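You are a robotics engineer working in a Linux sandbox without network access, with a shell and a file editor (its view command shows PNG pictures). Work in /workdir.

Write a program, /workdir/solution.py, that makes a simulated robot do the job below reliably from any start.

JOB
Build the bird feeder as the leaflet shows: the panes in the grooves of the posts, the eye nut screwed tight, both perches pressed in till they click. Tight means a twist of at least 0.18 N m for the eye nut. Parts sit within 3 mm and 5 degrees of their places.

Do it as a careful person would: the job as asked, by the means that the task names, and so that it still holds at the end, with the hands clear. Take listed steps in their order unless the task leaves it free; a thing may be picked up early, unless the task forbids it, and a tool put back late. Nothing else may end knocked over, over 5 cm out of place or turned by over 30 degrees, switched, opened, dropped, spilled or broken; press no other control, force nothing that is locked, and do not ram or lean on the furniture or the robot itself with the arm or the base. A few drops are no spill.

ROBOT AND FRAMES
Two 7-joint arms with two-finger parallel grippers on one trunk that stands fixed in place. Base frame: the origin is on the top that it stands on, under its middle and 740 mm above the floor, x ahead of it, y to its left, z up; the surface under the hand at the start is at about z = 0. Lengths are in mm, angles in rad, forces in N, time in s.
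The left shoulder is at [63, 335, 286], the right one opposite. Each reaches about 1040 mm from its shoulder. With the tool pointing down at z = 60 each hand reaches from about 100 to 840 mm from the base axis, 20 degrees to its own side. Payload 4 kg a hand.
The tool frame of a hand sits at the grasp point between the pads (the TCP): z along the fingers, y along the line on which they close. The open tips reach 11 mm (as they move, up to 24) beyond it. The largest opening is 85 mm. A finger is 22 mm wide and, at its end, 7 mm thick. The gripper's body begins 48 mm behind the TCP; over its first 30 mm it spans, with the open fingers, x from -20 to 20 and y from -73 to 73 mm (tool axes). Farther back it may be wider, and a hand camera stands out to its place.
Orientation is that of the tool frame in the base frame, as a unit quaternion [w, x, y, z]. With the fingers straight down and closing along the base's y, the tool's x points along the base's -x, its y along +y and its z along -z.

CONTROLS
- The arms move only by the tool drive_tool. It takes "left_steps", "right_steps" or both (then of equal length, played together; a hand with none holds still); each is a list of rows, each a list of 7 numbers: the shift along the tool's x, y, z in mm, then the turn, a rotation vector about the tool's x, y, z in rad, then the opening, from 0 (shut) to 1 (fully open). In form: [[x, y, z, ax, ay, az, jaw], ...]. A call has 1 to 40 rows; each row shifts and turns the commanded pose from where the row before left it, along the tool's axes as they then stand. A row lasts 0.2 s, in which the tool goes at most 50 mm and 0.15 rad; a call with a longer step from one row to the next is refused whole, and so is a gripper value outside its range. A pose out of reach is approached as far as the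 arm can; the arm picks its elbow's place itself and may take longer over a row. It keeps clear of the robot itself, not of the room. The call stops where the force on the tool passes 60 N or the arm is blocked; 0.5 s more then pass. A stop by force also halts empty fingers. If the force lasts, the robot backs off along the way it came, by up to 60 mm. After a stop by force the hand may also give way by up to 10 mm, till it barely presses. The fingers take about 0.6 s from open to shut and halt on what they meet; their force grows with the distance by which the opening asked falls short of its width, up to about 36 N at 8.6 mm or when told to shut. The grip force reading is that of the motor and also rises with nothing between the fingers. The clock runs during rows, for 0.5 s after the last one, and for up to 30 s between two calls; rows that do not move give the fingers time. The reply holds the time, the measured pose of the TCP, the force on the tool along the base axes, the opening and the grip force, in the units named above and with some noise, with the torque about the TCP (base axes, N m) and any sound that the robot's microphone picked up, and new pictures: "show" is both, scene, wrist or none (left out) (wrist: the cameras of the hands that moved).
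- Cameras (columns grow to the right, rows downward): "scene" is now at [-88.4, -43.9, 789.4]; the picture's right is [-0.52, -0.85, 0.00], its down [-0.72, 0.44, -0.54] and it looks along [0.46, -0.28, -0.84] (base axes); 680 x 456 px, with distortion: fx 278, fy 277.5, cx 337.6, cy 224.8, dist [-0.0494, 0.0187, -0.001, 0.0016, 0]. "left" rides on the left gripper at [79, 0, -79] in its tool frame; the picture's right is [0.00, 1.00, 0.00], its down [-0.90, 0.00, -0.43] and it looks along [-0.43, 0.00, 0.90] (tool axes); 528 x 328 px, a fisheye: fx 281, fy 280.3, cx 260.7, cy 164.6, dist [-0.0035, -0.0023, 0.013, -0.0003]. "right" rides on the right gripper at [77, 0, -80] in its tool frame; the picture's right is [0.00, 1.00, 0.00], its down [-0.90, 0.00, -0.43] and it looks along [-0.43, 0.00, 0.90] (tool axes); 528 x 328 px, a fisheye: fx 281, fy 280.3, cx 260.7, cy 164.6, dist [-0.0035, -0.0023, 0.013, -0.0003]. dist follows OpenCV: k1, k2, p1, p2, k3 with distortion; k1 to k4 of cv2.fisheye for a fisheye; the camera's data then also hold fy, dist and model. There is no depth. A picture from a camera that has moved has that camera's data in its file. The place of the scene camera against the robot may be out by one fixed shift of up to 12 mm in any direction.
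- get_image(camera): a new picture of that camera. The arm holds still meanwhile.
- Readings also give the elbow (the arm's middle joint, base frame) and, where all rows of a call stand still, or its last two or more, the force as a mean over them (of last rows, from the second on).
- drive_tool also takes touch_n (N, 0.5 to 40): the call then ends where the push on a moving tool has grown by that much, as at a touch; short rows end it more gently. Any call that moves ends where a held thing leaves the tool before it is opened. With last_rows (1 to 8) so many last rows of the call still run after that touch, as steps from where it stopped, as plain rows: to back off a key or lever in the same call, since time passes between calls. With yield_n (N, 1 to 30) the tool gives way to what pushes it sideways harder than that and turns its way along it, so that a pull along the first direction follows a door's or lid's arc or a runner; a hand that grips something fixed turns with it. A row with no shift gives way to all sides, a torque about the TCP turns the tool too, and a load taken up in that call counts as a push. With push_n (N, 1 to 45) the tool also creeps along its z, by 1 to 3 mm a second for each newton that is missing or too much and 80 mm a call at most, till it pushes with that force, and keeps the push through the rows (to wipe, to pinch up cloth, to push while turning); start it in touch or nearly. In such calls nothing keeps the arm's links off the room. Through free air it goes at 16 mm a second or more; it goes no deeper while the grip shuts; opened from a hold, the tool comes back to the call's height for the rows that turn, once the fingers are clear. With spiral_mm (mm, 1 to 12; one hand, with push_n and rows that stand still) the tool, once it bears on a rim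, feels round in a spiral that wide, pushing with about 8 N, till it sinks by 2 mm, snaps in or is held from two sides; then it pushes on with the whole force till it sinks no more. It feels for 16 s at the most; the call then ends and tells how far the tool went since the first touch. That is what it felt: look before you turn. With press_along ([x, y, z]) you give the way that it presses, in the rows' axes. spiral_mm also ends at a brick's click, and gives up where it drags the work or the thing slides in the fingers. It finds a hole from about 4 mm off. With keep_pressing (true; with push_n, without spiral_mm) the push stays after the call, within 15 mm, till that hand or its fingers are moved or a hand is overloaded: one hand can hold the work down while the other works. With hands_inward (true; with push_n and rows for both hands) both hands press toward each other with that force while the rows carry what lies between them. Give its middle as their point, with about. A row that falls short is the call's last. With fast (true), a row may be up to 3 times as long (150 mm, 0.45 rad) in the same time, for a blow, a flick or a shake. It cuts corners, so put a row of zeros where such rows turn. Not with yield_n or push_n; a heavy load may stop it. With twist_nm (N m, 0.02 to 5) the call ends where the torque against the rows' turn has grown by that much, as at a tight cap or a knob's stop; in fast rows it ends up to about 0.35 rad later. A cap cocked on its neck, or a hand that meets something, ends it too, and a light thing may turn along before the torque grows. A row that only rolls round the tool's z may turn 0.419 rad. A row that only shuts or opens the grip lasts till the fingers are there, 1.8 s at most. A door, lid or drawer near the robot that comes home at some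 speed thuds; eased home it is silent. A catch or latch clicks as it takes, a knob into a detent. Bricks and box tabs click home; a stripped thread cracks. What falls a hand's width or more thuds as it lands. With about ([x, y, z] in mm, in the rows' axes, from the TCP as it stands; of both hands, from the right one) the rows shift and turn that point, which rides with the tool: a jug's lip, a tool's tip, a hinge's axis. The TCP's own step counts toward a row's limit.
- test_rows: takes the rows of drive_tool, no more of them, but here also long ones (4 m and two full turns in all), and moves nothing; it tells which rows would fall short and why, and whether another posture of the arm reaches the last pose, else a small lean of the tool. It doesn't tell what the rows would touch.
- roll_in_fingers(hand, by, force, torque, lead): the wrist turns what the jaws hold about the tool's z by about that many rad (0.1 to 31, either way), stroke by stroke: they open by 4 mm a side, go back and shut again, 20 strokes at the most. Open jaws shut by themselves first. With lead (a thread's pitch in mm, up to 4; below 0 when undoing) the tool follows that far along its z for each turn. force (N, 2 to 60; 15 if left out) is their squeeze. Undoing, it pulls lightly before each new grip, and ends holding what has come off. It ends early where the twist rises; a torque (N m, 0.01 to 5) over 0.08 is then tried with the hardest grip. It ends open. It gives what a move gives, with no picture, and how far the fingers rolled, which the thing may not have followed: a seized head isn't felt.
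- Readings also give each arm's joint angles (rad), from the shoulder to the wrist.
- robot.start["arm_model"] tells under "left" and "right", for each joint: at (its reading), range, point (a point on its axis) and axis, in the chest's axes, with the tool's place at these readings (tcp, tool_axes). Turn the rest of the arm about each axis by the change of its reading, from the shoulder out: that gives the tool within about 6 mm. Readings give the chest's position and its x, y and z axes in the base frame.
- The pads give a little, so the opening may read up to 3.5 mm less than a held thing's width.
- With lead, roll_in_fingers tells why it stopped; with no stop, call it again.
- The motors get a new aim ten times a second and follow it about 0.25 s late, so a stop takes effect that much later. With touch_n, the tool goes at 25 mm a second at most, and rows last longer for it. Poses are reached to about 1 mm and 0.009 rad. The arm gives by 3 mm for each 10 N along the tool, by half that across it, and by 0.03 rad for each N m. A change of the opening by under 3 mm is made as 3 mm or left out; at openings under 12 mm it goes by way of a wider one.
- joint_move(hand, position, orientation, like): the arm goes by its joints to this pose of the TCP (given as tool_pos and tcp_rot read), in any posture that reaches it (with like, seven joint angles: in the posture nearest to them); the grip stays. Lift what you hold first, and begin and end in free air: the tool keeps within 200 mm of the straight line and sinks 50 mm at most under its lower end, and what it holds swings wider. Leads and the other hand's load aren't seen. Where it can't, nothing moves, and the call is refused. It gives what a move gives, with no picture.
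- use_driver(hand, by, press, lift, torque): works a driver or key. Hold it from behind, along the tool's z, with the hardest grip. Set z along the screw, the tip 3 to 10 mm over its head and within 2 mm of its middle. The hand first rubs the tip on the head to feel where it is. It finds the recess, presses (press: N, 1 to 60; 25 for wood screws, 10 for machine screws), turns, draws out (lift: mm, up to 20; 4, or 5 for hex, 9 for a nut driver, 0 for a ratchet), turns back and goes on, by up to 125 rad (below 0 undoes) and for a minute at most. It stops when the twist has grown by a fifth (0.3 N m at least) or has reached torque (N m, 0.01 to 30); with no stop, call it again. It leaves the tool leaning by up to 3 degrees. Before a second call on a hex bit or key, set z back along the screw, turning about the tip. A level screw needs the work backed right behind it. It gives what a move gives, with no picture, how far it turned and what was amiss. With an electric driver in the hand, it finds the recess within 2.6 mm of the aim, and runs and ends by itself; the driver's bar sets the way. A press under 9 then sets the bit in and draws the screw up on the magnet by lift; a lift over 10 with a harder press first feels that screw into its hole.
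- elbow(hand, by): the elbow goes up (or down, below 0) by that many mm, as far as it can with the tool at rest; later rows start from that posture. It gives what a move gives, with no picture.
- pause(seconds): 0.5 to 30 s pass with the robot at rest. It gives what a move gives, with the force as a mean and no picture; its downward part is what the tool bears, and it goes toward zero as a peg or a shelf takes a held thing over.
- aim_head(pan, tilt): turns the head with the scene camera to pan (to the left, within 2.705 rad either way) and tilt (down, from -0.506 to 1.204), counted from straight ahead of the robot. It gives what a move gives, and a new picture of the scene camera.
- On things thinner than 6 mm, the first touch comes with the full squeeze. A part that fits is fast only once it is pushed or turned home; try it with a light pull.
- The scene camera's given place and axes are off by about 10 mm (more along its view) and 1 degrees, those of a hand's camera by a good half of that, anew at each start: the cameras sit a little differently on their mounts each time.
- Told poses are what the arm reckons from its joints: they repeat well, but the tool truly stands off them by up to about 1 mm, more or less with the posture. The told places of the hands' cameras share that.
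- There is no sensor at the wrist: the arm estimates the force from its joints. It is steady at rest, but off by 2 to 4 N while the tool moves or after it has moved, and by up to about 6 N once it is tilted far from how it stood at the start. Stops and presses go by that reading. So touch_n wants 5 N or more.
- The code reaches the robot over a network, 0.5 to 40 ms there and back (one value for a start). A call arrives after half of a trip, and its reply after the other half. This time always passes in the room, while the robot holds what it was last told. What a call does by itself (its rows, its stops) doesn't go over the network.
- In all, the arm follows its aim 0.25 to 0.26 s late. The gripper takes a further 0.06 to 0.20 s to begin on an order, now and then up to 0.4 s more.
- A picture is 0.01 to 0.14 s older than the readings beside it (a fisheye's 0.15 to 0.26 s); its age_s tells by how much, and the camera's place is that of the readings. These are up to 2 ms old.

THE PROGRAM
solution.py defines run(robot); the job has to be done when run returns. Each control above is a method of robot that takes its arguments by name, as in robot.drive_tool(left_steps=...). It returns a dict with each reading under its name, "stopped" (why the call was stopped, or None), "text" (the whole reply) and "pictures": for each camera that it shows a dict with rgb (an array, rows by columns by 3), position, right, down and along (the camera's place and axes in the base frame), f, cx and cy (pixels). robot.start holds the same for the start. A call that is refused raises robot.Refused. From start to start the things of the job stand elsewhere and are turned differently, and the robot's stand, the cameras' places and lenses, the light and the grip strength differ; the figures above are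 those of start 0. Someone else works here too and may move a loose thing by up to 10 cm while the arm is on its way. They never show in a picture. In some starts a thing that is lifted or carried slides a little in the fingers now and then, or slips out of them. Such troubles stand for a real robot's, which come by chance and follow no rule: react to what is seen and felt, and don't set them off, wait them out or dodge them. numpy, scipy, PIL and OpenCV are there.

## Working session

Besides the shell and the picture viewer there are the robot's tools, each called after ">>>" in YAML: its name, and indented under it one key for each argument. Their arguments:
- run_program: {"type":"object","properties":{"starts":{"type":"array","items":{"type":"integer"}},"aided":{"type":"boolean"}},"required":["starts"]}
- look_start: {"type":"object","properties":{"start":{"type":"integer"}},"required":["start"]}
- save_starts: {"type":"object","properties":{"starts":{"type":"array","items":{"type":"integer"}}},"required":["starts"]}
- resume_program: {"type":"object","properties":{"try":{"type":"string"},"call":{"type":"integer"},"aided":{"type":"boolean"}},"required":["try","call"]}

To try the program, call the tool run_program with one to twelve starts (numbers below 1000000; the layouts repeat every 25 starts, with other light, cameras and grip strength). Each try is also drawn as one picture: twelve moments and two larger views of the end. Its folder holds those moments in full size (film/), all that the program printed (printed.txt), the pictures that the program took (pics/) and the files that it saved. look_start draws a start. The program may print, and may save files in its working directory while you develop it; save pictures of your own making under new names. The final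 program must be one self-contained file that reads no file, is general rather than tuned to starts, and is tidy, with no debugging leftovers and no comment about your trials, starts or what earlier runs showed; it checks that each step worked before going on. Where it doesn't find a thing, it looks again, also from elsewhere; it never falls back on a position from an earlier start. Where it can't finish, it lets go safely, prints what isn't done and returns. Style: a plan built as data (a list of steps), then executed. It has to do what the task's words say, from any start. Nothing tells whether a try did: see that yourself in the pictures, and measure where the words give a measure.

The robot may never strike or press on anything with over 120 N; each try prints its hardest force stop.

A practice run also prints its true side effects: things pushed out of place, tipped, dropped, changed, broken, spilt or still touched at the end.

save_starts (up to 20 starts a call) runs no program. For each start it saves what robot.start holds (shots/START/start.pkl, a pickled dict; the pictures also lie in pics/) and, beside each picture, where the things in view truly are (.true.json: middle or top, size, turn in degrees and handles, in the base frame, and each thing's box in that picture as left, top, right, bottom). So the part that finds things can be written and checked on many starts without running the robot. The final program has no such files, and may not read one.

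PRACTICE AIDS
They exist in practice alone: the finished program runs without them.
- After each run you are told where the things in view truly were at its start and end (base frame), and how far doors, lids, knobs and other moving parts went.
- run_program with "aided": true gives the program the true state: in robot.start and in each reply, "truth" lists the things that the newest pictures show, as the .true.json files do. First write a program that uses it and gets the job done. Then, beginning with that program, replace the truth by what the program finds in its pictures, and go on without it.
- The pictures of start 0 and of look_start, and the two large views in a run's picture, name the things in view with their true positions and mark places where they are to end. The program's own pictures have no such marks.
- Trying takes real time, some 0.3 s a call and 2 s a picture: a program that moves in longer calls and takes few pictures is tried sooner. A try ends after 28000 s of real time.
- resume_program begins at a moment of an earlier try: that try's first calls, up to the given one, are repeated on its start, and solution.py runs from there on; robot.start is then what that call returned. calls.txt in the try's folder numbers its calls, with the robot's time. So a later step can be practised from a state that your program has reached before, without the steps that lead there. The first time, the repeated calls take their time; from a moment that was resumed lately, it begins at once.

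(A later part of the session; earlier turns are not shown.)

```bash
cd /workdir; python3 - <<'E'
import json
for s in range(25):
    for c in ['scene','left','right']:
        for t in json.load(open(f'shots/{s}/pics/000_{c}.true.json'))['things']:
            if 'size' not in t or t['name'] not in ('bird feeder floor','cream parts board','leaflet','eye nut','feeder pane','feeder roof','grooved post','round perch','seed cone'): print(s,c,t)
E
mkdir -p v; python3 - <<'E'
import cv2,numpy as np
a=[cv2.resize(cv2.imread(f'/workdir/shots/{s}/pics/000_{c}.png'),None,fx=1.5,fy=1.5,interpolation=cv2.INTER_CUBIC) for s in (0,1) for c in ('right','left')]
cv2.imwrite('/workdir/v/a.png',np.vstack([np.hstack(a[:2]),np.hstack(a[2:])]))
E
```

```text
4 scene {'name': 'teal t-shirt', 'centre': [264.0, -746.0, 44.0], 'corners': [[367.0, -695.0, 27.0], [188.0, -699.0, 25.0], [181.0, -777.0, 6.0], [330.0, -824.0, 11.0]], 'top_z': 124.0, 'own_corners': [[257.0, -748.0, 33.0], [251.0, -743.0, 7.0], [325.0, -756.0, 6.0], [181.0, -777.0, 6.0]], 'lies_open': 0.15, 'neck': [262.0, -804.0, 7.0], 'box': [528, 225, 609, 283]}
4 left {'name': 'teal t-shirt', 'centre': [264.0, -746.0, 44.0], 'corners': [[367.0, -695.0, 27.0], [188.0, -699.0, 25.0], [181.0, -777.0, 6.0], [330.0, -824.0, 11.0]], 'top_z': 124.0, 'own_corners': [[257.0, -748.0, 33.0], [251.0, -743.0, 7.0], [325.0, -756.0, 6.0], [181.0, -777.0, 6.0]], 'lies_open': 0.15, 'neck': [262.0, -804.0, 7.0], 'box': [-57, 12, -24, 77]}
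4 right {'name': 'teal t-shirt', 'centre': [264.0, -746.0, 44.0], 'corners': [[367.0, -695.0, 27.0], [188.0, -699.0, 25.0], [181.0, -777.0, 6.0], [330.0, -824.0, 11.0]], 'top_z': 124.0, 'own_corners': [[257.0, -748.0, 33.0], [251.0, -743.0, 7.0], [325.0, -756.0, 6.0], [181.0, -777.0, 6.0]], 'lies_open': 0.15, 'neck': [262.0, -804.0, 7.0], 'box': [50, -125, 220, 64]}
7 scene {'name': 'teal t-shirt', 'centre': [264.0, -745.0, 44.0], 'corners': [[367.0, -695.0, 27.0], [188.0, -699.0, 25.0], [181.0, -777.0, 6.0], [331.0, -824.0, 11.0]], 'top_z': 124.0, 'own_corners': [[257.0, -748.0, 33.0], [251.0, -743.0, 7.0], [325.0, -756.0, 6.0], [181.0, -777.0, 6.0]], 'lies_open': 0.15, 'neck': [262.0, -804.0, 7.0], 'box': [540, 228, 623, 290]}
7 left {'name': 'teal t-shirt', 'centre': [264.0, -745.0, 44.0], 'corners': [[367.0, -695.0, 27.0], [188.0, -699.0, 25.0], [181.0, -777.0, 6.0], [331.0, -824.0, 11.0]], 'top_z': 124.0, 'own_corners': [[257.0, -748.0, 33.0], [251.0, -743.0, 7.0], [325.0, -756.0, 6.0], [181.0, -777.0, 6.0]], 'lies_open': 0.15, 'neck': [262.0, -804.0, 7.0]}
7 right {'name': 'teal t-shirt', 'centre': [264.0, -745.0, 44.0], 'corners': [[367.0, -695.0, 27.0], [188.0, -699.0, 25.0], [181.0, -777.0, 6.0], [331.0, -824.0, 11.0]], 'top_z': 124.0, 'own_corners': [[257.0, -748.0, 33.0], [251.0, -743.0, 7.0], [325.0, -756.0, 6.0], [181.0, -777.0, 6.0]], 'lies_open': 0.15, 'neck': [262.0, -804.0, 7.0], 'box': [34, -128, 220, 81]}
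8 scene {'name': 'teal t-shirt', 'centre': [264.0, -746.0, 44.0], 'corners': [[367.0, -695.0, 27.0], [188.0, -699.0, 25.0], [181.0, -777.0, 6.0], [330.0, -824.0, 11.0]], 'top_z': 124.0, 'own_corners': [[257.0, -748.0, 33.0], [251.0, -743.0, 7.0], [325.0, -756.0, 6.0], [181.0, -777.0, 6.0]], 'lies_open': 0.15, 'neck': [262.0, -804.0, 7.0], 'box': [588, 272, 603, 293]}
8 left {'name': 'teal t-shirt', 'centre': [264.0, -746.0, 44.0], 'corners': [[367.0, -695.0, 27.0], [188.0, -699.0, 25.0], [181.0, -777.0, 6.0], [330.0, -824.0, 11.0]], 'top_z': 124.0, 'own_corners': [[257.0, -748.0, 33.0], [251.0, -743.0, 7.0], [325.0, -756.0, 6.0], [181.0, -777.0, 6.0]], 'lies_open': 0.15, 'neck': [262.0, -804.0, 7.0]}
8 right {'name': 'teal t-shirt', 'centre': [264.0, -746.0, 44.0], 'corners': [[367.0, -695.0, 27.0], [188.0, -699.0, 25.0], [181.0, -777.0, 6.0], [330.0, -824.0, 11.0]], 'top_z': 124.0, 'own_corners': [[257.0, -748.0, 33.0], [251.0, -743.0, 7.0], [325.0, -756.0, 6.0], [181.0, -777.0, 6.0]], 'lies_open': 0.15, 'neck': [262.0, -804.0, 7.0], 'box': [79, -45, 199, 97]}
13 scene {'name': 'teal t-shirt', 'centre': [264.0, -746.0, 44.0], 'corners': [[367.0, -695.0, 27.0], [188.0, -699.0, 25.0], [181.0, -777.0, 6.0], [330.0, -824.0, 11.0]], 'top_z': 124.0, 'own_corners': [[257.0, -748.0, 33.0], [251.0, -743.0, 7.0], [325.0, -756.0, 6.0], [181.0, -777.0, 6.0]], 'lies_open': 0.15, 'neck': [262.0, -804.0, 7.0], 'box': [505, 240, 527, 282]}
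13 left {'name': 'teal t-shirt', 'centre': [264.0, -746.0, 44.0], 'corners': [[367.0, -695.0, 27.0], [188.0, -699.0, 25.0], [181.0, -777.0, 6.0], [330.0, -824.0, 11.0]], 'top_z': 124.0, 'own_corners': [[257.0, -748.0, 33.0], [251.0, -743.0, 7.0], [325.0, -756.0, 6.0], [181.0, -777.0, 6.0]], 'lies_open': 0.15, 'neck': [262.0, -804.0, 7.0]}
13 right {'name': 'teal t-shirt', 'centre': [264.0, -746.0, 44.0], 'corners': [[367.0, -695.0, 27.0], [188.0, -699.0, 25.0], [181.0, -777.0, 6.0], [330.0, -824.0, 11.0]], 'top_z': 124.0, 'own_corners': [[257.0, -748.0, 33.0], [251.0, -743.0, 7.0], [325.0, -756.0, 6.0], [181.0, -777.0, 6.0]], 'lies_open': 0.15, 'neck': [262.0, -804.0, 7.0], 'box': [68, -146, 241, 46]}
23 scene {'name': 'teal t-shirt', 'centre': [264.0, -746.0, 44.0], 'corners': [[367.0, -695.0, 27.0], [188.0, -699.0, 25.0], [181.0, -777.0, 6.0], [330.0, -824.0, 11.0]], 'top_z': 124.0, 'own_corners': [[257.0, -748.0, 33.0], [251.0, -743.0, 7.0], [325.0, -756.0, 6.0], [181.0, -777.0, 6.0]], 'lies_open': 0.15, 'neck': [262.0, -804.0, 7.0], 'box': [516, 253, 588, 302]}
23 left {'name': 'teal t-shirt', 'centre': [264.0, -746.0, 44.0], 'corners': [[367.0, -695.0, 27.0], [188.0, -699.0, 25.0], [181.0, -777.0, 6.0], [330.0, -824.0, 11.0]], 'top_z': 124.0, 'own_corners': [[257.0, -748.0, 33.0], [251.0, -743.0, 7.0], [325.0, -756.0, 6.0], [181.0, -777.0, 6.0]], 'lies_open': 0.15, 'neck': [262.0, -804.0, 7.0]}
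23 right {'name': 'teal t-shirt', 'centre': [264.0, -746.0, 44.0], 'corners': [[367.0, -695.0, 27.0], [188.0, -699.0, 25.0], [181.0, -777.0, 6.0], [330.0, -824.0, 11.0]], 'top_z': 124.0, 'own_corners': [[257.0, -748.0, 33.0], [251.0, -743.0, 7.0], [325.0, -756.0, 6.0], [181.0, -777.0, 6.0]], 'lies_open': 0.15, 'neck': [262.0, -804.0, 7.0], 'box': [83, -96, 232, 80]}
24 scene {'name': 'teal t-shirt', 'centre': [264.0, -746.0, 44.0], 'corners': [[367.0, -695.0, 27.0], [188.0, -699.0, 25.0], [181.0, -777.0, 6.0], [330.0, -824.0, 11.0]], 'top_z': 124.0, 'own_corners': [[257.0, -748.0, 33.0], [251.0, -743.0, 7.0], [325.0, -756.0, 6.0], [181.0, -777.0, 6.0]], 'lies_open': 0.15, 'neck': [262.0, -804.0, 7.0], 'box': [521, 215, 545, 256]}
24 left {'name': 'teal t-shirt', 'centre': [264.0, -746.0, 44.0], 'corners': [[367.0, -695.0, 27.0], [188.0, -699.0, 25.0], [181.0, -777.0, 6.0], [330.0, -824.0, 11.0]], 'top_z': 124.0, 'own_corners': [[257.0, -748.0, 33.0], [251.0, -743.0, 7.0], [325.0, -756.0, 6.0], [181.0, -777.0, 6.0]], 'lies_open': 0.15, 'neck': [262.0, -804.0, 7.0]}
24 right {'name': 'teal t-shirt', 'centre': [264.0, -746.0, 44.0], 'corners': [[367.0, -695.0, 27.0], [188.0, -699.0, 25.0], [181.0, -777.0, 6.0], [330.0, -824.0, 11.0]], 'top_z': 124.0, 'own_corners': [[257.0, -748.0, 33.0], [251.0, -743.0, 7.0], [325.0, -756.0, 6.0], [181.0, -777.0, 6.0]], 'lies_open': 0.15, 'neck': [262.0, -804.0, 7.0], 'box': [21, -141, 210, 66]}
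```

View /workdir/v/a.png

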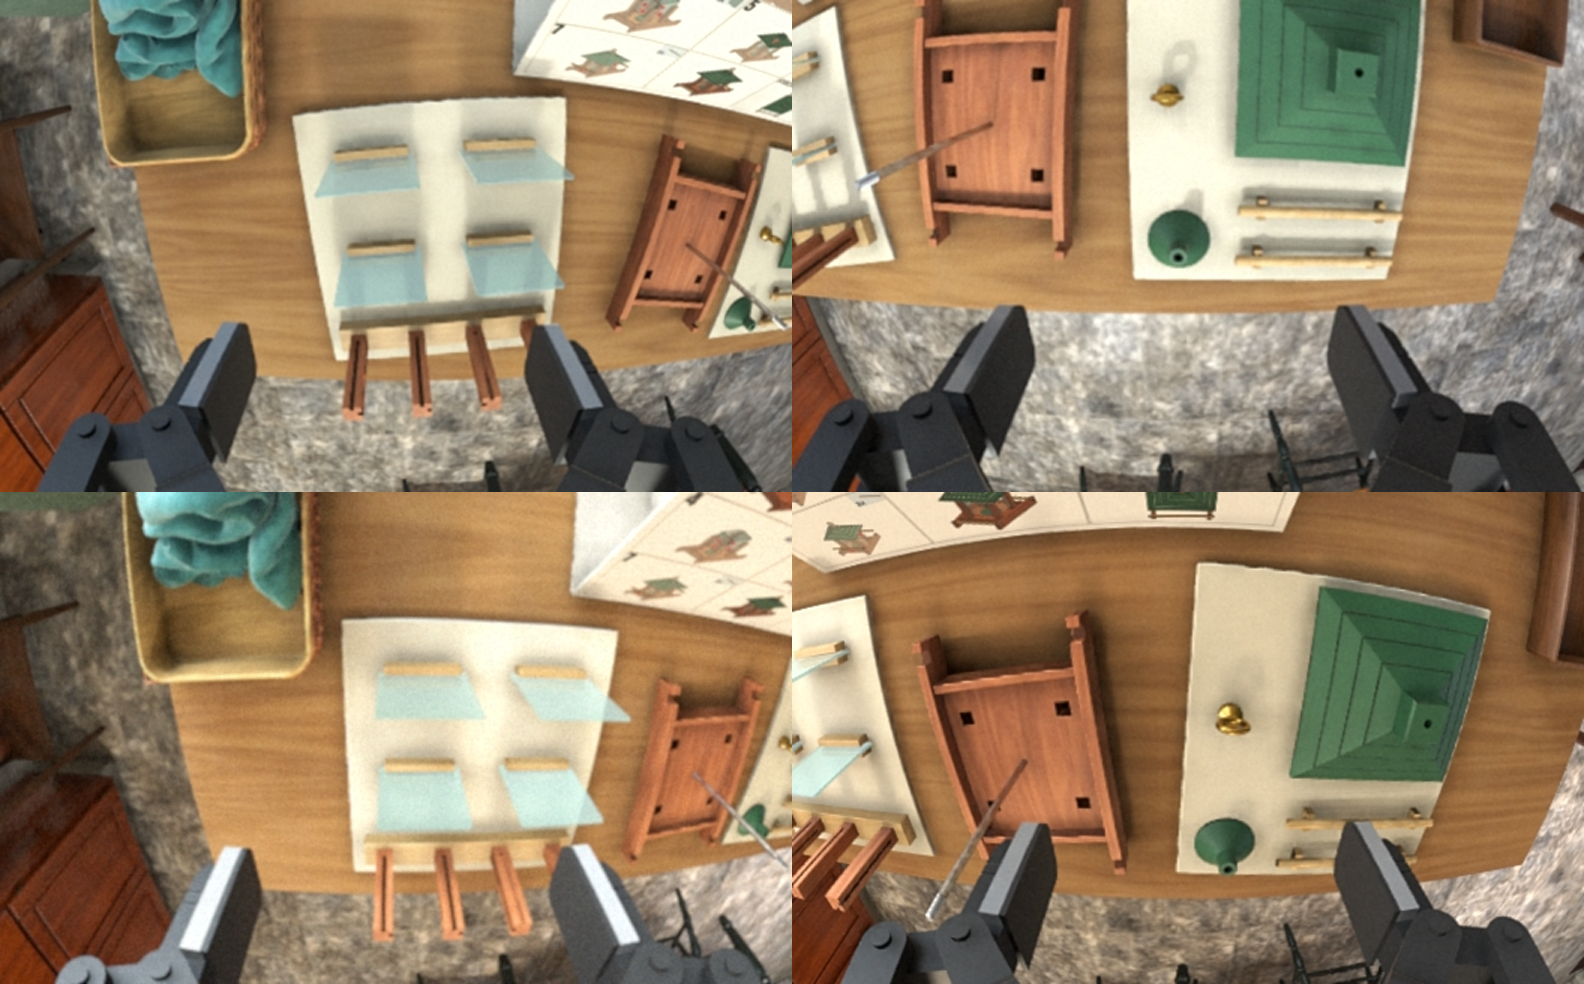

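```bash
cd /workdir; cat > lib0.py <<'E'
import numpy as np, pickle, json
from scipy.spatial.transform import Rotation as Rot
def q2R(q): return Rot.from_quat([q[1],q[2],q[3],q[0]]).as_matrix()
def R2q(R):
    q=Rot.from_matrix(R).as_quat(); return [q[3],q[0],q[1],q[2]]
DOWN=np.diag([-1.,1,-1])
def Rz(a): return Rot.from_euler('z',a,degrees=True).as_matrix()
def Ry(a): return Rot.from_euler('y',a,degrees=True).as_matrix()
def Rx(a): return Rot.from_euler('x',a,degrees=True).as_matrix()
class Arm:
    def __init__(s,robot,h):
        s.r=robot; s.h=h; s.upd(robot.start); s.jaw=min(1,robot.start[h+'_finger_gap']/85)
    def upd(s,o):
        s.o=o; s.p=np.array(o[s.h+'_tool_pos'],float); s.R=q2R(o[s.h+'_tcp_rot'])
        s.f=np.array(o[s.h+'_wrist_force']); s.gap=o[s.h+'_finger_gap']; s.q=o[s.h+'_joint angles']
    def rows(s,p,R,jaw,step=40,ang=0.14,p0=None,R0=None):
        p0=s.p if p0 is None else p0; R0=s.R if R0 is None else R0
        rv=Rot.from_matrix(R0.T@R).as_rotvec()
        n=int(max(1,np.ceil(np.linalg.norm(p-p0)/step),np.ceil(np.linalg.norm(rv)/ang)))
        out=[];Rc=R0
        for i in range(n):
            out.append([*map(float,Rc.T@(p-p0)/n),*map(float,rv/n),float(jaw)])
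            Rc=Rc@Rot.from_rotvec(rv/n).as_matrix()
        return out
    def drive(s,rows,**k):
        for i in range(0,len(rows),40):
            o=s.r.drive_tool(**{s.h+'_steps':rows[i:i+40]},**k); s.upd(o)
            if o['stopped']: print('STOP',o['stopped']); break
        return o
    def go(s,p,R=None,jaw=None,step=40,**k):
        p=np.array(p,float); R=s.R if R is None else R
        if jaw is not None: s.jaw=jaw
        o=s.drive(s.rows(p,R,s.jaw,step),**k)
        print(s.h,'go',np.round(p,1),'err',np.round(s.p-p,1),'ang',np.round(np.degrees(Rot.from_matrix(s.R@R.T).as_rotvec()),2),'f',s.f,'gap',s.gap,'q',s.q,'t',o['t'])
        return o
    def shot(s,name):
        o=s.r.get_image(camera=s.h); s.upd(o)
        d=dict(pic=o['pictures'][s.h],p=s.p,R=s.R,gap=s.gap,truth=o.get('truth'),hand=s.h)
        pickle.dump(d,open(name+'.pkl','wb')); return d
CAM=np.array([78,0,-80.]); AL=np.array([-0.43,0,0.903])
def lookpose(target,dist,yaw,pitch):
    "camera axis passes through target; yaw: heading of the view, pitch: angle from straight down"
    R=Rz(yaw)@Ry(-(pitch-25.4))@DOWN
    c=np.array(target,float)-R@AL*dist
    return c-R@CAM,R
E
cat > e1.py <<'E'
def run(robot):
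    L=Arm(robot,'left'); Rr=Arm(robot,'right')
    L.go([450,250,330],DOWN)
    Rr.go([450,-400,380],DOWN)
    Rr.go([450,-250,380],Rz(90)@DOWN)
    Rr.go([450,-250,380],Rz(179)@DOWN)
    k=0
    for (x,y,z),d in [((270,-225,133),260),((225,-345,200),170),((225,-225,200),170),((225,-105,200),170),((275,-105,120),190),((275,-225,120),190),((275,-345,120),190)]:
        p,R=lookpose((x,y,z),d,180,55 if z>150 else 42)
        Rr.go(p,R); Rr.shot('leaf%d'%k); k+=1
    print(Rr.o['text'])
E
cat lib0.py e1.py > solution.py; python3 -c "
from lib0 import *
for t,d in [((270,-225,133),260),((225,-345,200),170),((275,-105,120),190)]: print(lookpose(t,d,180,55 if t[2]>150 else 42))"
```

```text
(array([ 346.61014852, -225.        ,  271.67290126]), array([[ 9.58322574e-01, -1.22464680e-16, -2.85688367e-01],
       [-1.17360667e-16, -1.00000000e+00,  3.49867345e-17],
       [-2.85688367e-01,  0.00000000e+00, -9.58322574e-01]]))
(array([ 257.04914146, -345.        ,  266.33688741]), array([[ 8.69494930e-01, -1.22464680e-16, -4.93941867e-01],
       [-1.06482418e-16, -1.00000000e+00,  6.04904326e-17],
       [-4.93941867e-01,  0.00000000e+00, -8.69494930e-01]]))
(array([ 304.70627733, -105.        ,  206.69655118]), array([[ 9.58322574e-01, -1.22464680e-16, -2.85688367e-01],
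       [-1.17360667e-16, -1.00000000e+00,  3.49867345e-17],
       [-2.85688367e-01,  0.00000000e+00, -9.58322574e-01]]))
```

>>> run_program:
  starts: [0]
  aided: true

```text
start 0: the program crashed; ended at 12 s after 6 calls; force stops 0; side effects: none; picture: runs/004_start0/film.png
truly, at the start (base frame, mm): bird feeder floor middle [519.0, -181.0, 101.0], turned 84.0 degrees; seed cone middle [637.0, -11.0, 28.0], turned 89.0 degrees; grooved post middle [640.0, -581.0, 76.0], turned 95.0 degrees; feeder pane middle [423.0, -441.0, 58.0], turned 95.0 degrees; grooved post middle [633.0, -516.0, 76.0], turned 95.0 degrees; feeder pane middle [434.0, -565.0, 58.0], turned 95.0 degrees; grooved post middle [627.0, -451.0, 76.0], turned -175.0 degrees; feeder pane middle [522.0, -432.0, 58.0], turned 95.0 degrees; grooved post middle [621.0, -387.0, 76.0], turned 5.0 degrees; feeder pane middle [534.0, -555.0, 58.0], turned 95.0 degrees; feeder roof middle [474.0, 121.0, 42.0], turned 89.0 degrees; eye nut middle [502.0, -20.0, 27.0], turned 89.0 degrees; round perch middle [605.0, 124.0, 21.0], turned 89.0 degrees; round perch middle [655.0, 123.0, 21.0], turned 89.0 degrees; cream parts board middle [533.0, 80.0, 11.0], turned 89.0 degrees; cream parts board middle [526.0, -494.0, 13.0], turned 95.0 degrees
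truly, at the end (base frame, mm): bird feeder floor middle [519.0, -181.0, 101.0], turned 84.0 degrees; seed cone middle [637.0, -11.0, 28.0], turned 89.0 degrees; grooved post middle [640.0, -581.0, 76.0], turned 95.0 degrees; feeder pane middle [423.0, -441.0, 58.0], turned 95.0 degrees; grooved post middle [633.0, -516.0, 76.0], turned 95.0 degrees; feeder pane middle [434.0, -565.0, 58.0], turned 95.0 degrees; grooved post middle [627.0, -451.0, 76.0], turned -175.0 degrees; feeder pane middle [522.0, -432.0, 58.0], turned 95.0 degrees; grooved post middle [621.0, -387.0, 76.0], turned 5.0 degrees; feeder pane middle [534.0, -555.0, 58.0], turned 95.0 degrees; feeder roof middle [474.0, 121.0, 42.0], turned 89.0 degrees; eye nut middle [502.0, -20.0, 27.0], turned 89.0 degrees; round perch middle [605.0, 124.0, 21.0], turned 89.0 degrees; round perch middle [655.0, 123.0, 21.0], turned 89.0 degrees; leaflet middle [250.0, -220.0, 133.0], turned 90.0 degrees; scrap tray middle [280.0, 315.0, 23.0], turned 90.0 degrees
left go [450. 250. 330.] err [ 0.8 -0.6  0.4] ang [0.11 0.   0.  ] f [-0.4 -0.9 -0.3] gap 85.3 q [0.03, 0.225, -0.22, 1.532, 0.051, 1.389, 2.889] t 2.7
right go [ 450. -400.  380.] err [-0.5  0.7  0.5] ang [-0.11  0.    0.  ] f [-1.5 -1.4  0.3] gap 85.3 q [0.218, 0.201, 0.508, 1.417, -0.094, 1.55, -2.859] t 4.4
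right go [ 450. -250.  380.] err [ 0.4 -0.9  0.1] ang [ 0.24 -0.08  0.16] f [ 0.2 -2.5  0.5] gap 85.3 q [0.339, 0.197, 0.185, 1.403, -0.04, 1.543, -1.723] t 7.3
right go [ 450. -250.  380.] err [-0.2 -0.2  0. ] ang [ 0.    0.   -0.15] f [ 0.4 -0.7  1.1] gap 85.3 q [0.192, 0.201, -0.009, 1.398, 0.002, 1.545, -0.222] t 10.2
right go [ 346.6 -225.   271.7] err [-0.9  0.3  0.1] ang [-0.13  0.08 -0.1 ] f [ 1.2 -0.4 -0.3] gap 85.3 q [0.23, 0.244, -0.052, 1.738, -0.066, 1.44, -0.265] t 11.5
Traceback (most recent call last):
  File "solution.py", line 55, in run
    Rr.go(p,R); Rr.shot('leaf%d'%k); k+=1
                ~~~~~~~^^^^^^^^^^^^
  File "solution.py", line 37, in shot
    o=s.r.get_image(camera=s.h); s.upd(o)
                                 ~~~~~^^^
  File "solution.py", line 14, in upd
    s.o=o; s.p=np.array(o[s.h+'_tool_pos'],float); s.R=q2R(o[s.h+'_tcp_rot'])
                        ~^^^^^^^^^^^^^^^^^
KeyError: 'right_tool_pos'
```

```bash
cd /workdir; sed -i 's/o=s.r.get_image(camera=s.h); s.upd(o)/o=s.r.get_image(camera=s.h)/' lib0.py; cat lib0.py e1.py > solution.py
```

```text
(no output)
```

>>> run_program:
  starts: [0]
  aided: true

```text
start 0: the program ran to its end; ended at 21 s after 18 calls; force stops 0; side effects: none; picture: runs/005_start0/film.png
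truly, at the start (base frame, mm): bird feeder floor middle [519.0, -181.0, 101.0], turned 84.0 degrees; seed cone middle [637.0, -11.0, 28.0], turned 89.0 degrees; grooved post middle [640.0, -581.0, 76.0], turned 95.0 degrees; feeder pane middle [423.0, -441.0, 58.0], turned 95.0 degrees; grooved post middle [633.0, -516.0, 76.0], turned 95.0 degrees; feeder pane middle [434.0, -565.0, 58.0], turned 95.0 degrees; grooved post middle [627.0, -451.0, 76.0], turned -175.0 degrees; feeder pane middle [522.0, -432.0, 58.0], turned 95.0 degrees; grooved post middle [621.0, -387.0, 76.0], turned 5.0 degrees; feeder pane middle [534.0, -555.0, 58.0], turned 95.0 degrees; feeder roof middle [474.0, 121.0, 42.0], turned 89.0 degrees; eye nut middle [502.0, -20.0, 27.0], turned 89.0 degrees; round perch middle [605.0, 124.0, 21.0], turned 89.0 degrees; round perch middle [655.0, 123.0, 21.0], turned 89.0 degrees; cream parts board middle [533.0, 80.0, 11.0], turned 89.0 degrees; cream parts board middle [526.0, -494.0, 13.0], turned 95.0 degrees
truly, at the end (base frame, mm): bird feeder floor middle [519.0, -181.0, 101.0], turned 84.0 degrees; seed cone middle [637.0, -11.0, 28.0], turned 89.0 degrees; grooved post middle [640.0, -581.0, 76.0], turned 95.0 degrees; feeder pane middle [423.0, -441.0, 58.0], turned 95.0 degrees; grooved post middle [633.0, -516.0, 76.0], turned 95.0 degrees; feeder pane middle [434.0, -565.0, 58.0], turned 95.0 degrees; grooved post middle [627.0, -451.0, 76.0], turned -175.0 degrees; feeder pane middle [522.0, -432.0, 58.0], turned 95.0 degrees; grooved post middle [621.0, -387.0, 76.0], turned 5.0 degrees; feeder pane middle [534.0, -555.0, 58.0], turned 95.0 degrees; feeder roof middle [474.0, 121.0, 42.0], turned 89.0 degrees; eye nut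 middle [502.0, -20.0, 27.0], turned 89.0 degrees; round perch middle [605.0, 124.0, 21.0], turned 89.0 degrees; round perch middle [655.0, 123.0, 21.0], turned 89.0 degrees; leaflet middle [250.0, -220.0, 133.0], turned 90.0 degrees; cream parts board middle [526.0, -494.0, 13.0], turned 95.0 degrees
gap 85.3 q [0.03, 0.223, -0.22, 1.536, 0.051, 1.388, 2.889] t 2.7
right go [ 450. -400.  380.] err [-0.1  0.9 -0.3] ang [-0.11  0.    0.  ] f [-1.5 -1.2  0.4] gap 85.3 q [0.218, 0.201, 0.508, 1.419, -0.096, 1.546, -2.859] t 4.4
right go [ 450. -250.  380.] err [-0.2 -0.5  0.3] ang [0.   0.16 0.08] f [ 0.6 -2.6  0.4] gap 85.3 q [0.342, 0.199, 0.185, 1.4, -0.037, 1.548, -1.728] t 7.3
right go [ 450. -250.  380.] err [ 0.3 -1.2  0.2] ang [ 0.23 -0.    0.08] f [ 0.4 -0.6  1.1] gap 85.3 q [0.188, 0.201, -0.007, 1.396, -0.002, 1.543, -0.211] t 10.2
right go [ 346.6 -225.   271.7] err [-0.5  0.2 -0.5] ang [-0.15 -0.05 -0.21] f [ 1.5 -0.7  0.1] gap 85.3 q [0.232, 0.244, -0.051, 1.74, -0.065, 1.435, -0.269] t 11.7
right go [ 257.  -345.   266.3] err [ 0.8  0.8 -0. ] ang [ 0.14 -0.05  0.08] f [ 1.4 -0.7  0.6] gap 85.3 q [0.005, 0.194, 0.059, 1.922, 0.016, 1.539, 0.054] t 13.8
right go [ 257.  -225.   266.3] err [ 0.4 -1.8 -0.3] ang [-0.11 -0.17  0.03] f [ 1.4 -2.4 -0.6] gap 85.3 q [0.227, 0.229, -0.072, 1.878, -0.127, 1.531, -0.262] t 15.7
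right go [ 257.  -105.   266.3] err [-0.8  0.7 -0.2] ang [-0.3  -0.05  0.2 ] f [ 1.  -2.6  0.7] gap 85.3 q [0.449, 0.344, -0.171, 1.719, -0.229, 1.515, -0.557] t 17.0
right go [ 304.7 -105.   206.7] err [0.6 0.  0.1] ang [ 0.29  0.42 -0.39] f [-0.3 -0.6  0.4] gap 85.3 q [0.473, 0.358, -0.145, 1.82, -0.133, 1.211, -0.56] t 18.0
right go [ 304.7 -225.   206.7] err [-0.1  0.5 -0.4] ang [ 0.11 -0.27 -0.02] f [ 1.5 -1.4  1. ] gap 85.3 q [0.25, 0.239, -0.065, 1.988, -0.079, 1.187, -0.276] t 20.1
right go [ 304.7 -345.   206.7] err [0.2 0.3 0. ] ang [ 0.1  -0.05 -0.13] f [ 0.1 -2.5  0.7] gap 85.3 q [0.003, 0.204, 0.065, 2.032, 0.002, 1.194, 0.059] t 21.4
t: 21.4
left_tool_pos: [450.3, 249.3, 330.2]
left_tcp_rot: [0.001, 0.0, 1.0, 0.0]
left_wrist_force: [0.3, -0.8, -0.2]
left_moment: [0.25, 0.11, 0.01]
left_finger_gap: 85.3
left_grip_force: 0.1
left_joint angles: [0.03, 0.223, -0.22, 1.536, 0.051, 1.388, 2.889]
left_elbow: [151.9, 333.0, 696.0]
right_tool_pos: [304.9, -344.7, 206.7]
right_tcp_rot: [-0.001, 0.99, -0.001, -0.144]
right_wrist_force: [0.1, -2.5, 0.7]
right_moment: [0.38, -0.01, -0.04]
right_finger_gap: 85.3
right_grip_force: 0.0
right_joint angles: [0.003, 0.204, 0.065, 2.032, 0.002, 1.194, 0.059]
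right_elbow: [145.9, -335.1, 698.0]
right joints allow a turn about the tool's z of: [3.316, -3.142]
chest position: [-0.2, -0.0, 285.7]
chest axes: [[1.0, 0.0, 0.0], [0.0, 1.0, 0.0], [0.0, 0.0, 1.0]]
head pan, tilt: [-0.55, 1.004]
```

```bash
cd /workdir; ls runs/005_start0 runs/005_start0/pics; cat runs/005_start0/calls.txt | head; cat > mont.py <<'E'
import sys,cv2,numpy as np,pickle
def load(f):
    if f.endswith('.pkl'): return pickle.load(open(f,'rb'))['pic']['rgb'][:,:,::-1]
    return cv2.imread(f)
out,sc,cols=sys.argv[1],float(sys.argv[2]),int(sys.argv[3])
ims=[cv2.resize(np.ascontiguousarray(load(f)),None,fx=sc,fy=sc,interpolation=cv2.INTER_CUBIC) for f in sys.argv[4:]]
for im,f in zip(ims,sys.argv[4:]): cv2.putText(im,f.split('/')[-1],(4,14),0,0.5,(0,255,255),1)
while len(ims)%cols: ims.append(np.zeros_like(ims[0]))
cv2.imwrite(out,np.vstack([np.hstack(ims[i:i+cols]) for i in range(0,len(ims),cols)]))
E
python3 mont.py v/a.png 2.6 1 runs/005_start0/leaf0.pkl;  python3 mont.py v/b.png 1.7 2 runs/005_start0/leaf[1-6].pkl
```

```text
runs/005_start0:
calls.txt
film
film.png
leaf0.pkl
leaf1.pkl
leaf2.pkl
leaf3.pkl
leaf4.pkl
leaf5.pkl
leaf6.pkl
pics
printed.txt
solution.py

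runs/005_start0/pics:
000_left.json
000_left.png
000_right.json
000_right.png
000_scene.json
000_scene.png
007_right.json
007_right.png
010_right.json
010_right.png
012_right.json
012_right.png
014_right.json
014_right.png
016_right.json
016_right.png
019_right.json
019_right.png
021_right.json
021_right.png
1 2.7 s drive_tool
2 4.4 s drive_tool
3 7.3 s drive_tool
4 10.2 s drive_tool
5 11.7 s drive_tool
6 11.7 s get_image
7 13.8 s drive_tool
8 13.8 s get_image
9 15.7 s drive_tool
10 15.7 s get_image
```

View /workdir/v/a.png

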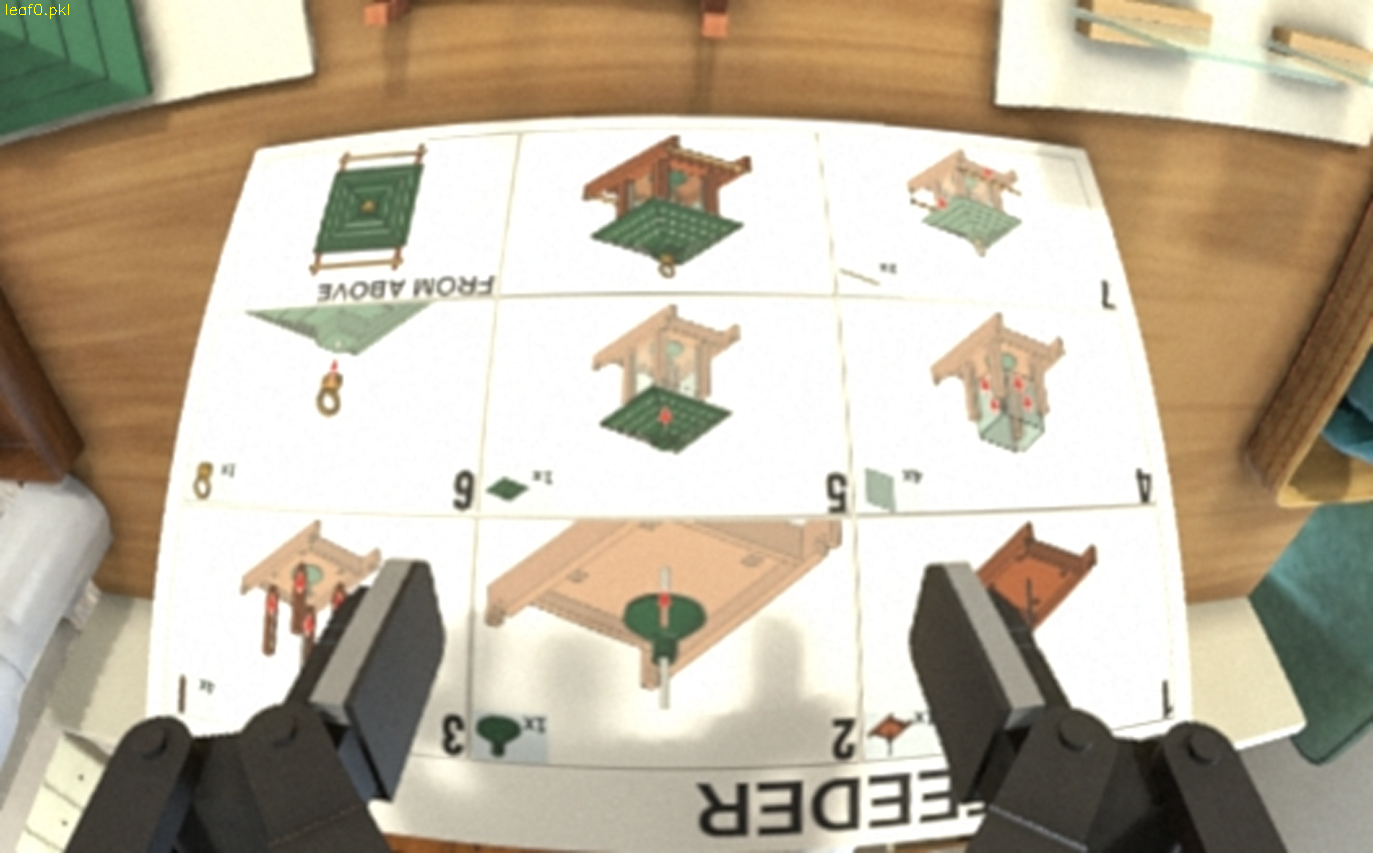

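View /workdir/v/b.png

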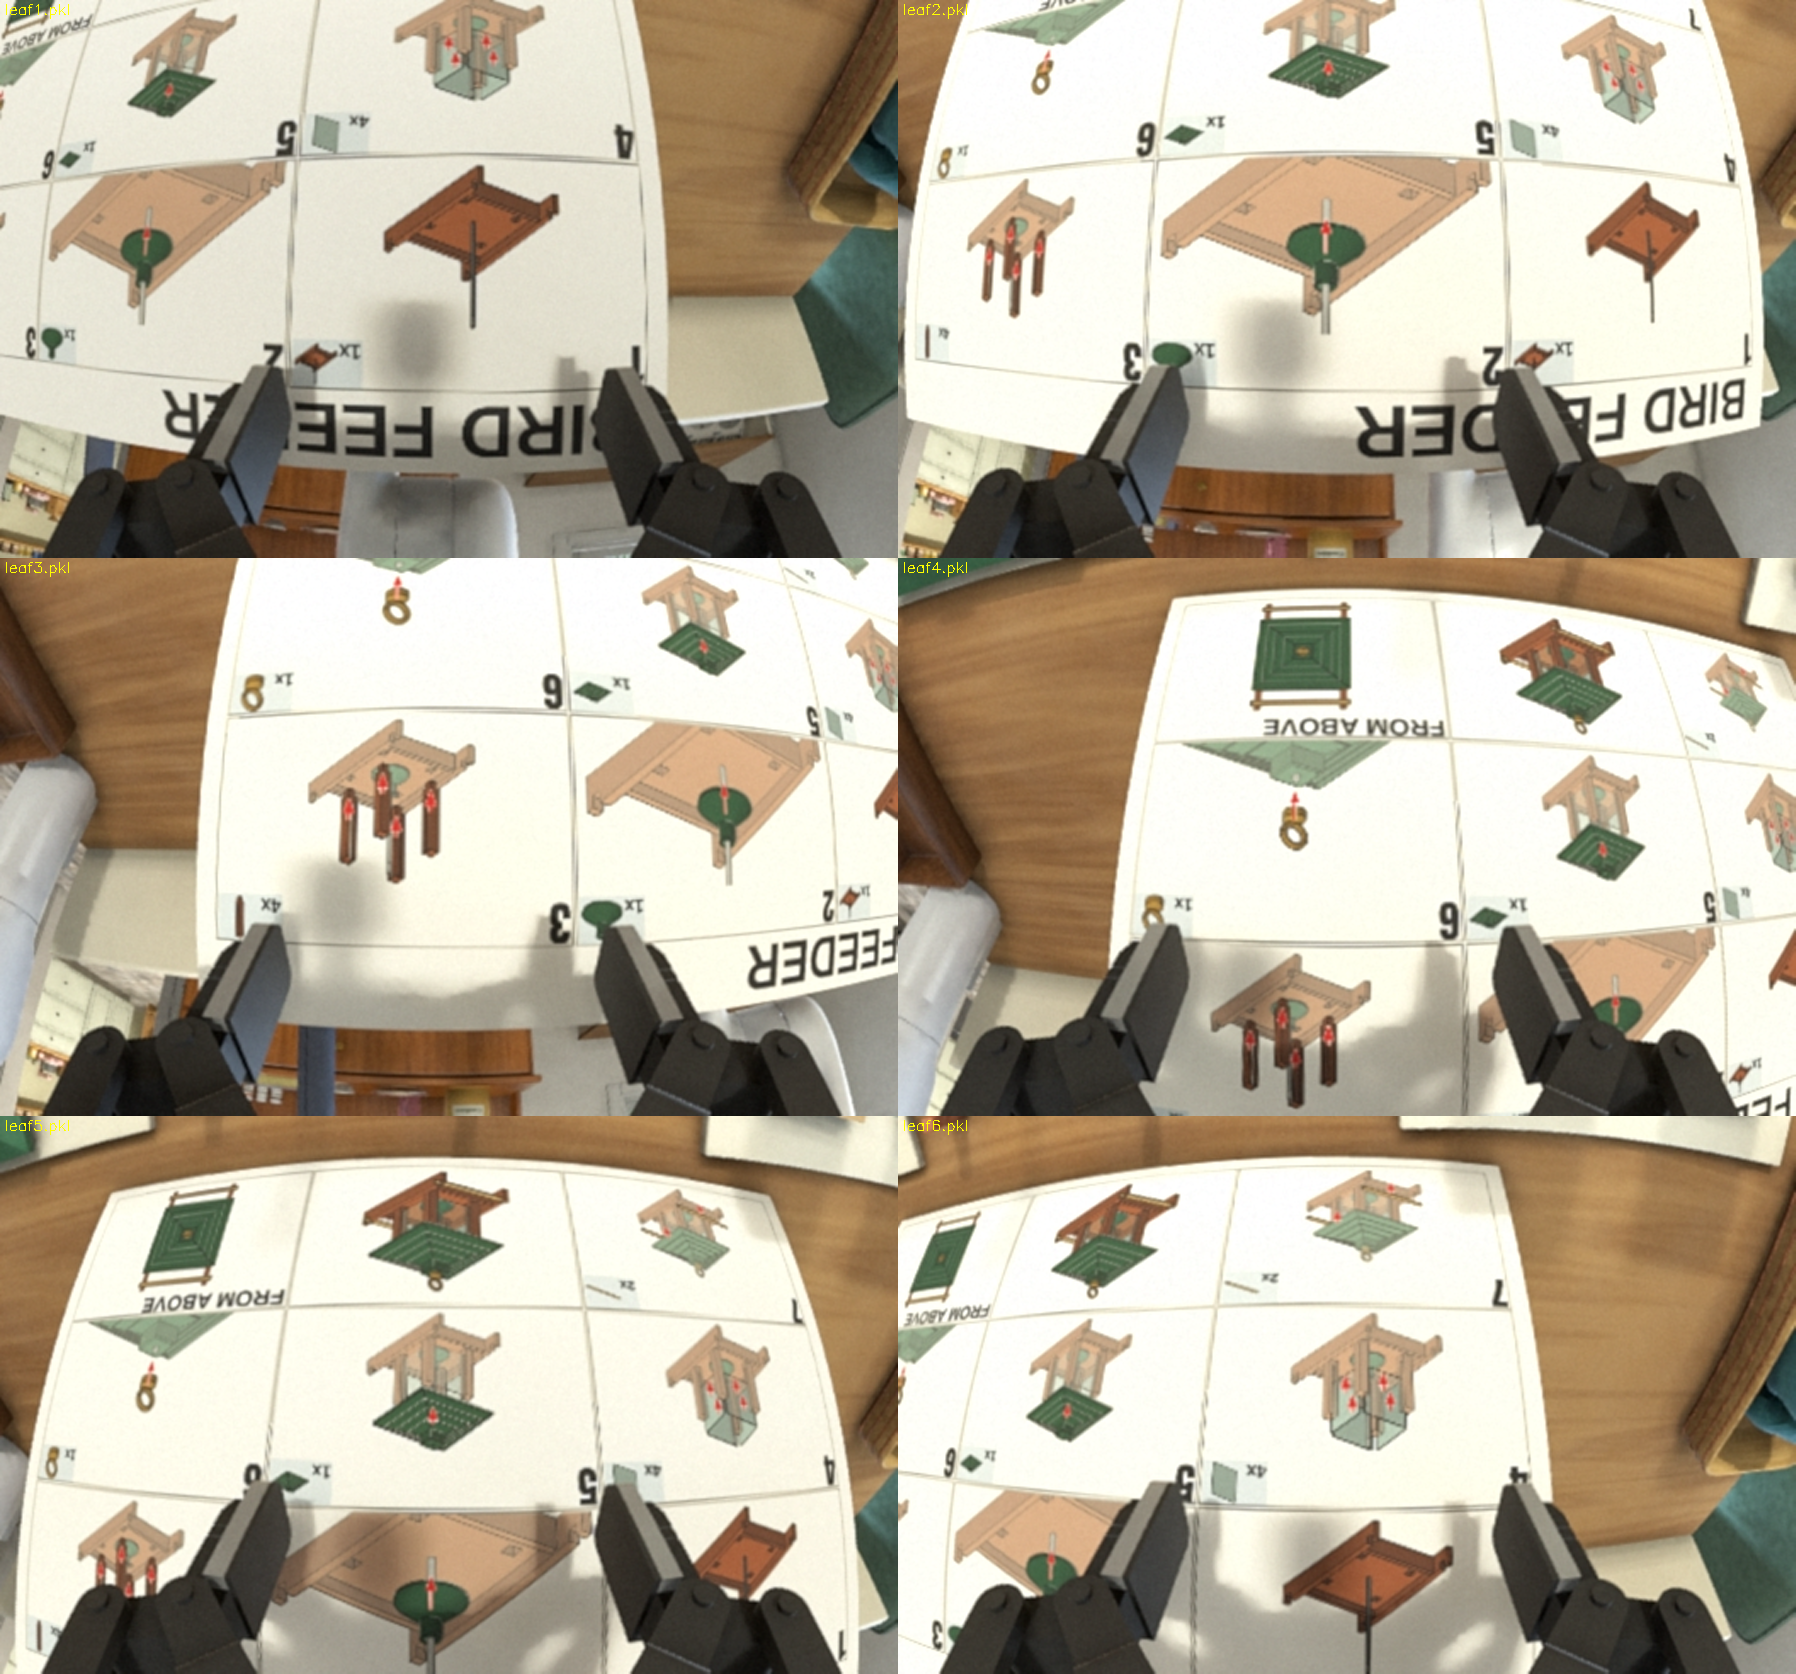

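```bash
cd /workdir; cat > e2.py <<'E'
def grip_pts():
    P=[]
    for x in(-20,0,20):
        for y in(-73,-55,-42,42,55,73):
            for z in(-78,-50,-25):P.append((x,y,z))
    for x in(-11,11):
        for y in(-52,-42,42,52):
            for z in(-10,12):P.append((x,y,z))
    for x in(-45,0,45):
        for y in(-45,0,45):
            for z in(-50,-80,-120,-160,-220):P.append((x if z<-60 else x*.45,y,z))
    for x in(45,65,85,100):
        for y in(-25,0,25):
            for z in(-70,-110):P.append((x,y,z))
    return np.array(P,float)
def clearance(p,R,things):
    W=grip_pts()@R.T+p; best=W[:,2].min()
    for t in things:
        if 'size' not in t: continue
        c=np.array(t['centre']); s=np.array(t['size'])/2; Q=(W-c)@Rz(t['yaw'])
        boxes=[(np.zeros(3),s)]
        if t['name']=='bird feeder floor': boxes=[(np.array([0,0,-75]),np.array([75,122,26])),(np.zeros(3),np.array([12,12,101]))]
        for o,h in boxes:
            best=min(best,np.linalg.norm(np.maximum(abs(Q-o)-h,0),axis=1).min())
    return best
F=np.array([519,-181,0.])
def fl(a,b,z): return F+Rz(-6)@np.array([a,b,z])
LV=[(F+[0,0,40],300,0,20),(F+[0,0,40],300,90,20),(F+[0,0,40],300,180,20),(F+[0,0,40],300,270,20),
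    (F+[0,0,200],110,270,15),(F+[0,0,130],200,270,60),(fl(45,45,25),170,270,20),(fl(110,70,35),120,270,55),(fl(110,70,35),110,270,15),(fl(110,70,35),120,180,35),(fl(0,70,30),230,270,65),
    (fl(-45,45,25),170,270,20),
    ((637,-11,30),125,180,10),((637,-11,30),140,180,55),((637,-11,30),140,270,50),((502,-20,30),125,90,10),((502,-20,30),120,90,50),((502,-20,30),135,180,45),
    ((630,124,20),190,180,15),((630,70,20),110,180,50),((630,70,20),120,90,45),((630,124,20),190,90,15),
    ((474,121,70),130,180,10),((474,121,50),200,180,60),((474,121,40),230,90,20),((474,121,50),200,270,60),((533,80,10),380,180,15),((533,80,10),380,90,15),((533,80,10),380,0,15)]
RV=[((526,-494,40),380,0,15),((526,-494,40),380,90,15),((526,-494,40),380,180,15),((526,-494,40),380,270,15),
    ((630,-484,141),170,185,5),((633,-516,141),105,185,10),((627,-451,141),105,185,10),((621,-387,141),105,95,10),((640,-581,141),105,95,10),((630,-484,90),210,185,60),((640,-581,60),170,95,60),
    ((630,-484,100),220,5,35),((434,-565,70),170,95,45),((434,-565,108),120,95,10),((434,-565,70),190,5,50),((478,-500,70),230,95,10),((478,-500,70),230,185,10),
    (F+[0,0,40],300,45,20),(F+[0,0,40],300,135,20),(F+[0,0,40],300,225,20),(F+[0,0,40],300,315,20)]
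def tour(A,V,things,tag,yaw):
    for k,(t,d,y,pt) in enumerate(V):
        p,R=lookpose(t,d,y,pt)
        while clearance(p,R,things)<12:
            d+=5; p,R=lookpose(t,d,y,pt)
        print(tag,k,d)
        A.go([*A.p[:2],max(A.p[2],290)]); 
        n=int(np.ceil(abs(y-yaw)/120))
        for i in range(1,n): A.go(A.p,Rz(yaw+(y-yaw)*i/n)@DOWN)
        A.go([*p[:2],max(p[2],290)],R); yaw=y
        A.go(p,R); A.r.pause(seconds=0.5); A.upd(A.r.pause(seconds=0.5)); A.shot('%s%02d'%(tag,k))
    A.go([*A.p[:2],max(A.p[2],330)])
def run(robot):
    things=robot.start['truth']
    L=Arm(robot,'left'); Rr=Arm(robot,'right')
    Rr.go([400,-600,380],DOWN)
    tour(L,LV,things,'L',0)
    L.go([450,300,350])
    tour(Rr,RV,things,'R',0)
E
cat lib0.py e2.py > solution.py; python3 - <<'E'
from solution import *
things=json.load(open('shots/0/pics/000_scene.true.json'))['things']
for V in(LV,RV):
  for t,d,y,pt in V:
    d0=d
    p,R=lookpose(t,d,y,pt)
    while clearance(p,R,things)<12:
        d+=5; p,R=lookpose(t,d,y,pt)
    print(d0,d,p.round(),y,pt)
E
```

```text
300 300 [ 486. -181.  235.] 0 20
300 300 [ 519. -214.  235.] 90 20
300 300 [ 552. -181.  235.] 180 20
300 300 [ 519. -148.  235.] 270 20
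110 110 [ 519. -215.  213.] 270 15
200 200 [ 519. -117.  208.] 270 60
170 235 [ 568. -130.  159.] 270 20
120 135 [ 636. -120.   81.] 270 55
110 145 [ 636. -147.   82.] 270 15
120 135 [ 623. -123.   80.] 180 35
230 230 [526. -14. 115.] 270 65
170 215 [ 479. -128.  140.] 270 20
125 130 [606. -11.  60.] 180 10
140 140 [644. -11.  79.] 180 55
140 140 [637.  -8.  80.] 270 50
125 140 [502.   9.  70.] 90 10
120 120 [502.  -8.  67.] 90 50
135 175 [526. -20. 104.] 180 45
190 190 [617. 124. 111.] 180 15
110 150 [641.  70.  76.] 180 50
120 145 [630.  68.  73.] 90 45
190 190 [630. 137. 111.] 90 15
130 135 [444. 121. 105.] 180 10
200 200 [538. 121. 128.] 180 60
230 230 [474. 112. 169.] 90 20
200 200 [474. 185. 128.] 270 60
380 380 [569.  80. 284.] 180 15
380 380 [533.  44. 284.] 90 15
380 380 [497.  80. 284.] 0 15
380 380 [ 490. -494.  314.] 0 15
380 380 [ 526. -530.  314.] 90 15
380 380 [ 562. -494.  314.] 180 15
380 380 [ 526. -458.  314.] 270 15
170 170 [ 600. -487.  208.] 185 5
105 105 [ 598. -519.  147.] 185 10
105 105 [ 592. -454.  147.] 185 10
105 105 [ 618. -352.  147.] 95 10
105 105 [ 637. -546.  147.] 95 10
210 210 [ 702. -478.  173.] 185 60
170 170 [ 643. -619.  123.] 95 60
220 220 [ 594. -487.  214.] 5 35
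170 170 [ 436. -585.  141.] 95 45
120 120 [ 431. -532.  128.] 95 10
190 190 [ 393. -569.  152.] 5 50
230 230 [ 477. -486.  199.] 95 10
230 230 [ 464. -501.  199.] 185 10
300 300 [ 496. -204.  235.] 45 20
300 300 [ 542. -204.  235.] 135 20
300 300 [ 542. -158.  235.] 225 20
300 300 [ 496. -158.  235.] 315 20
```

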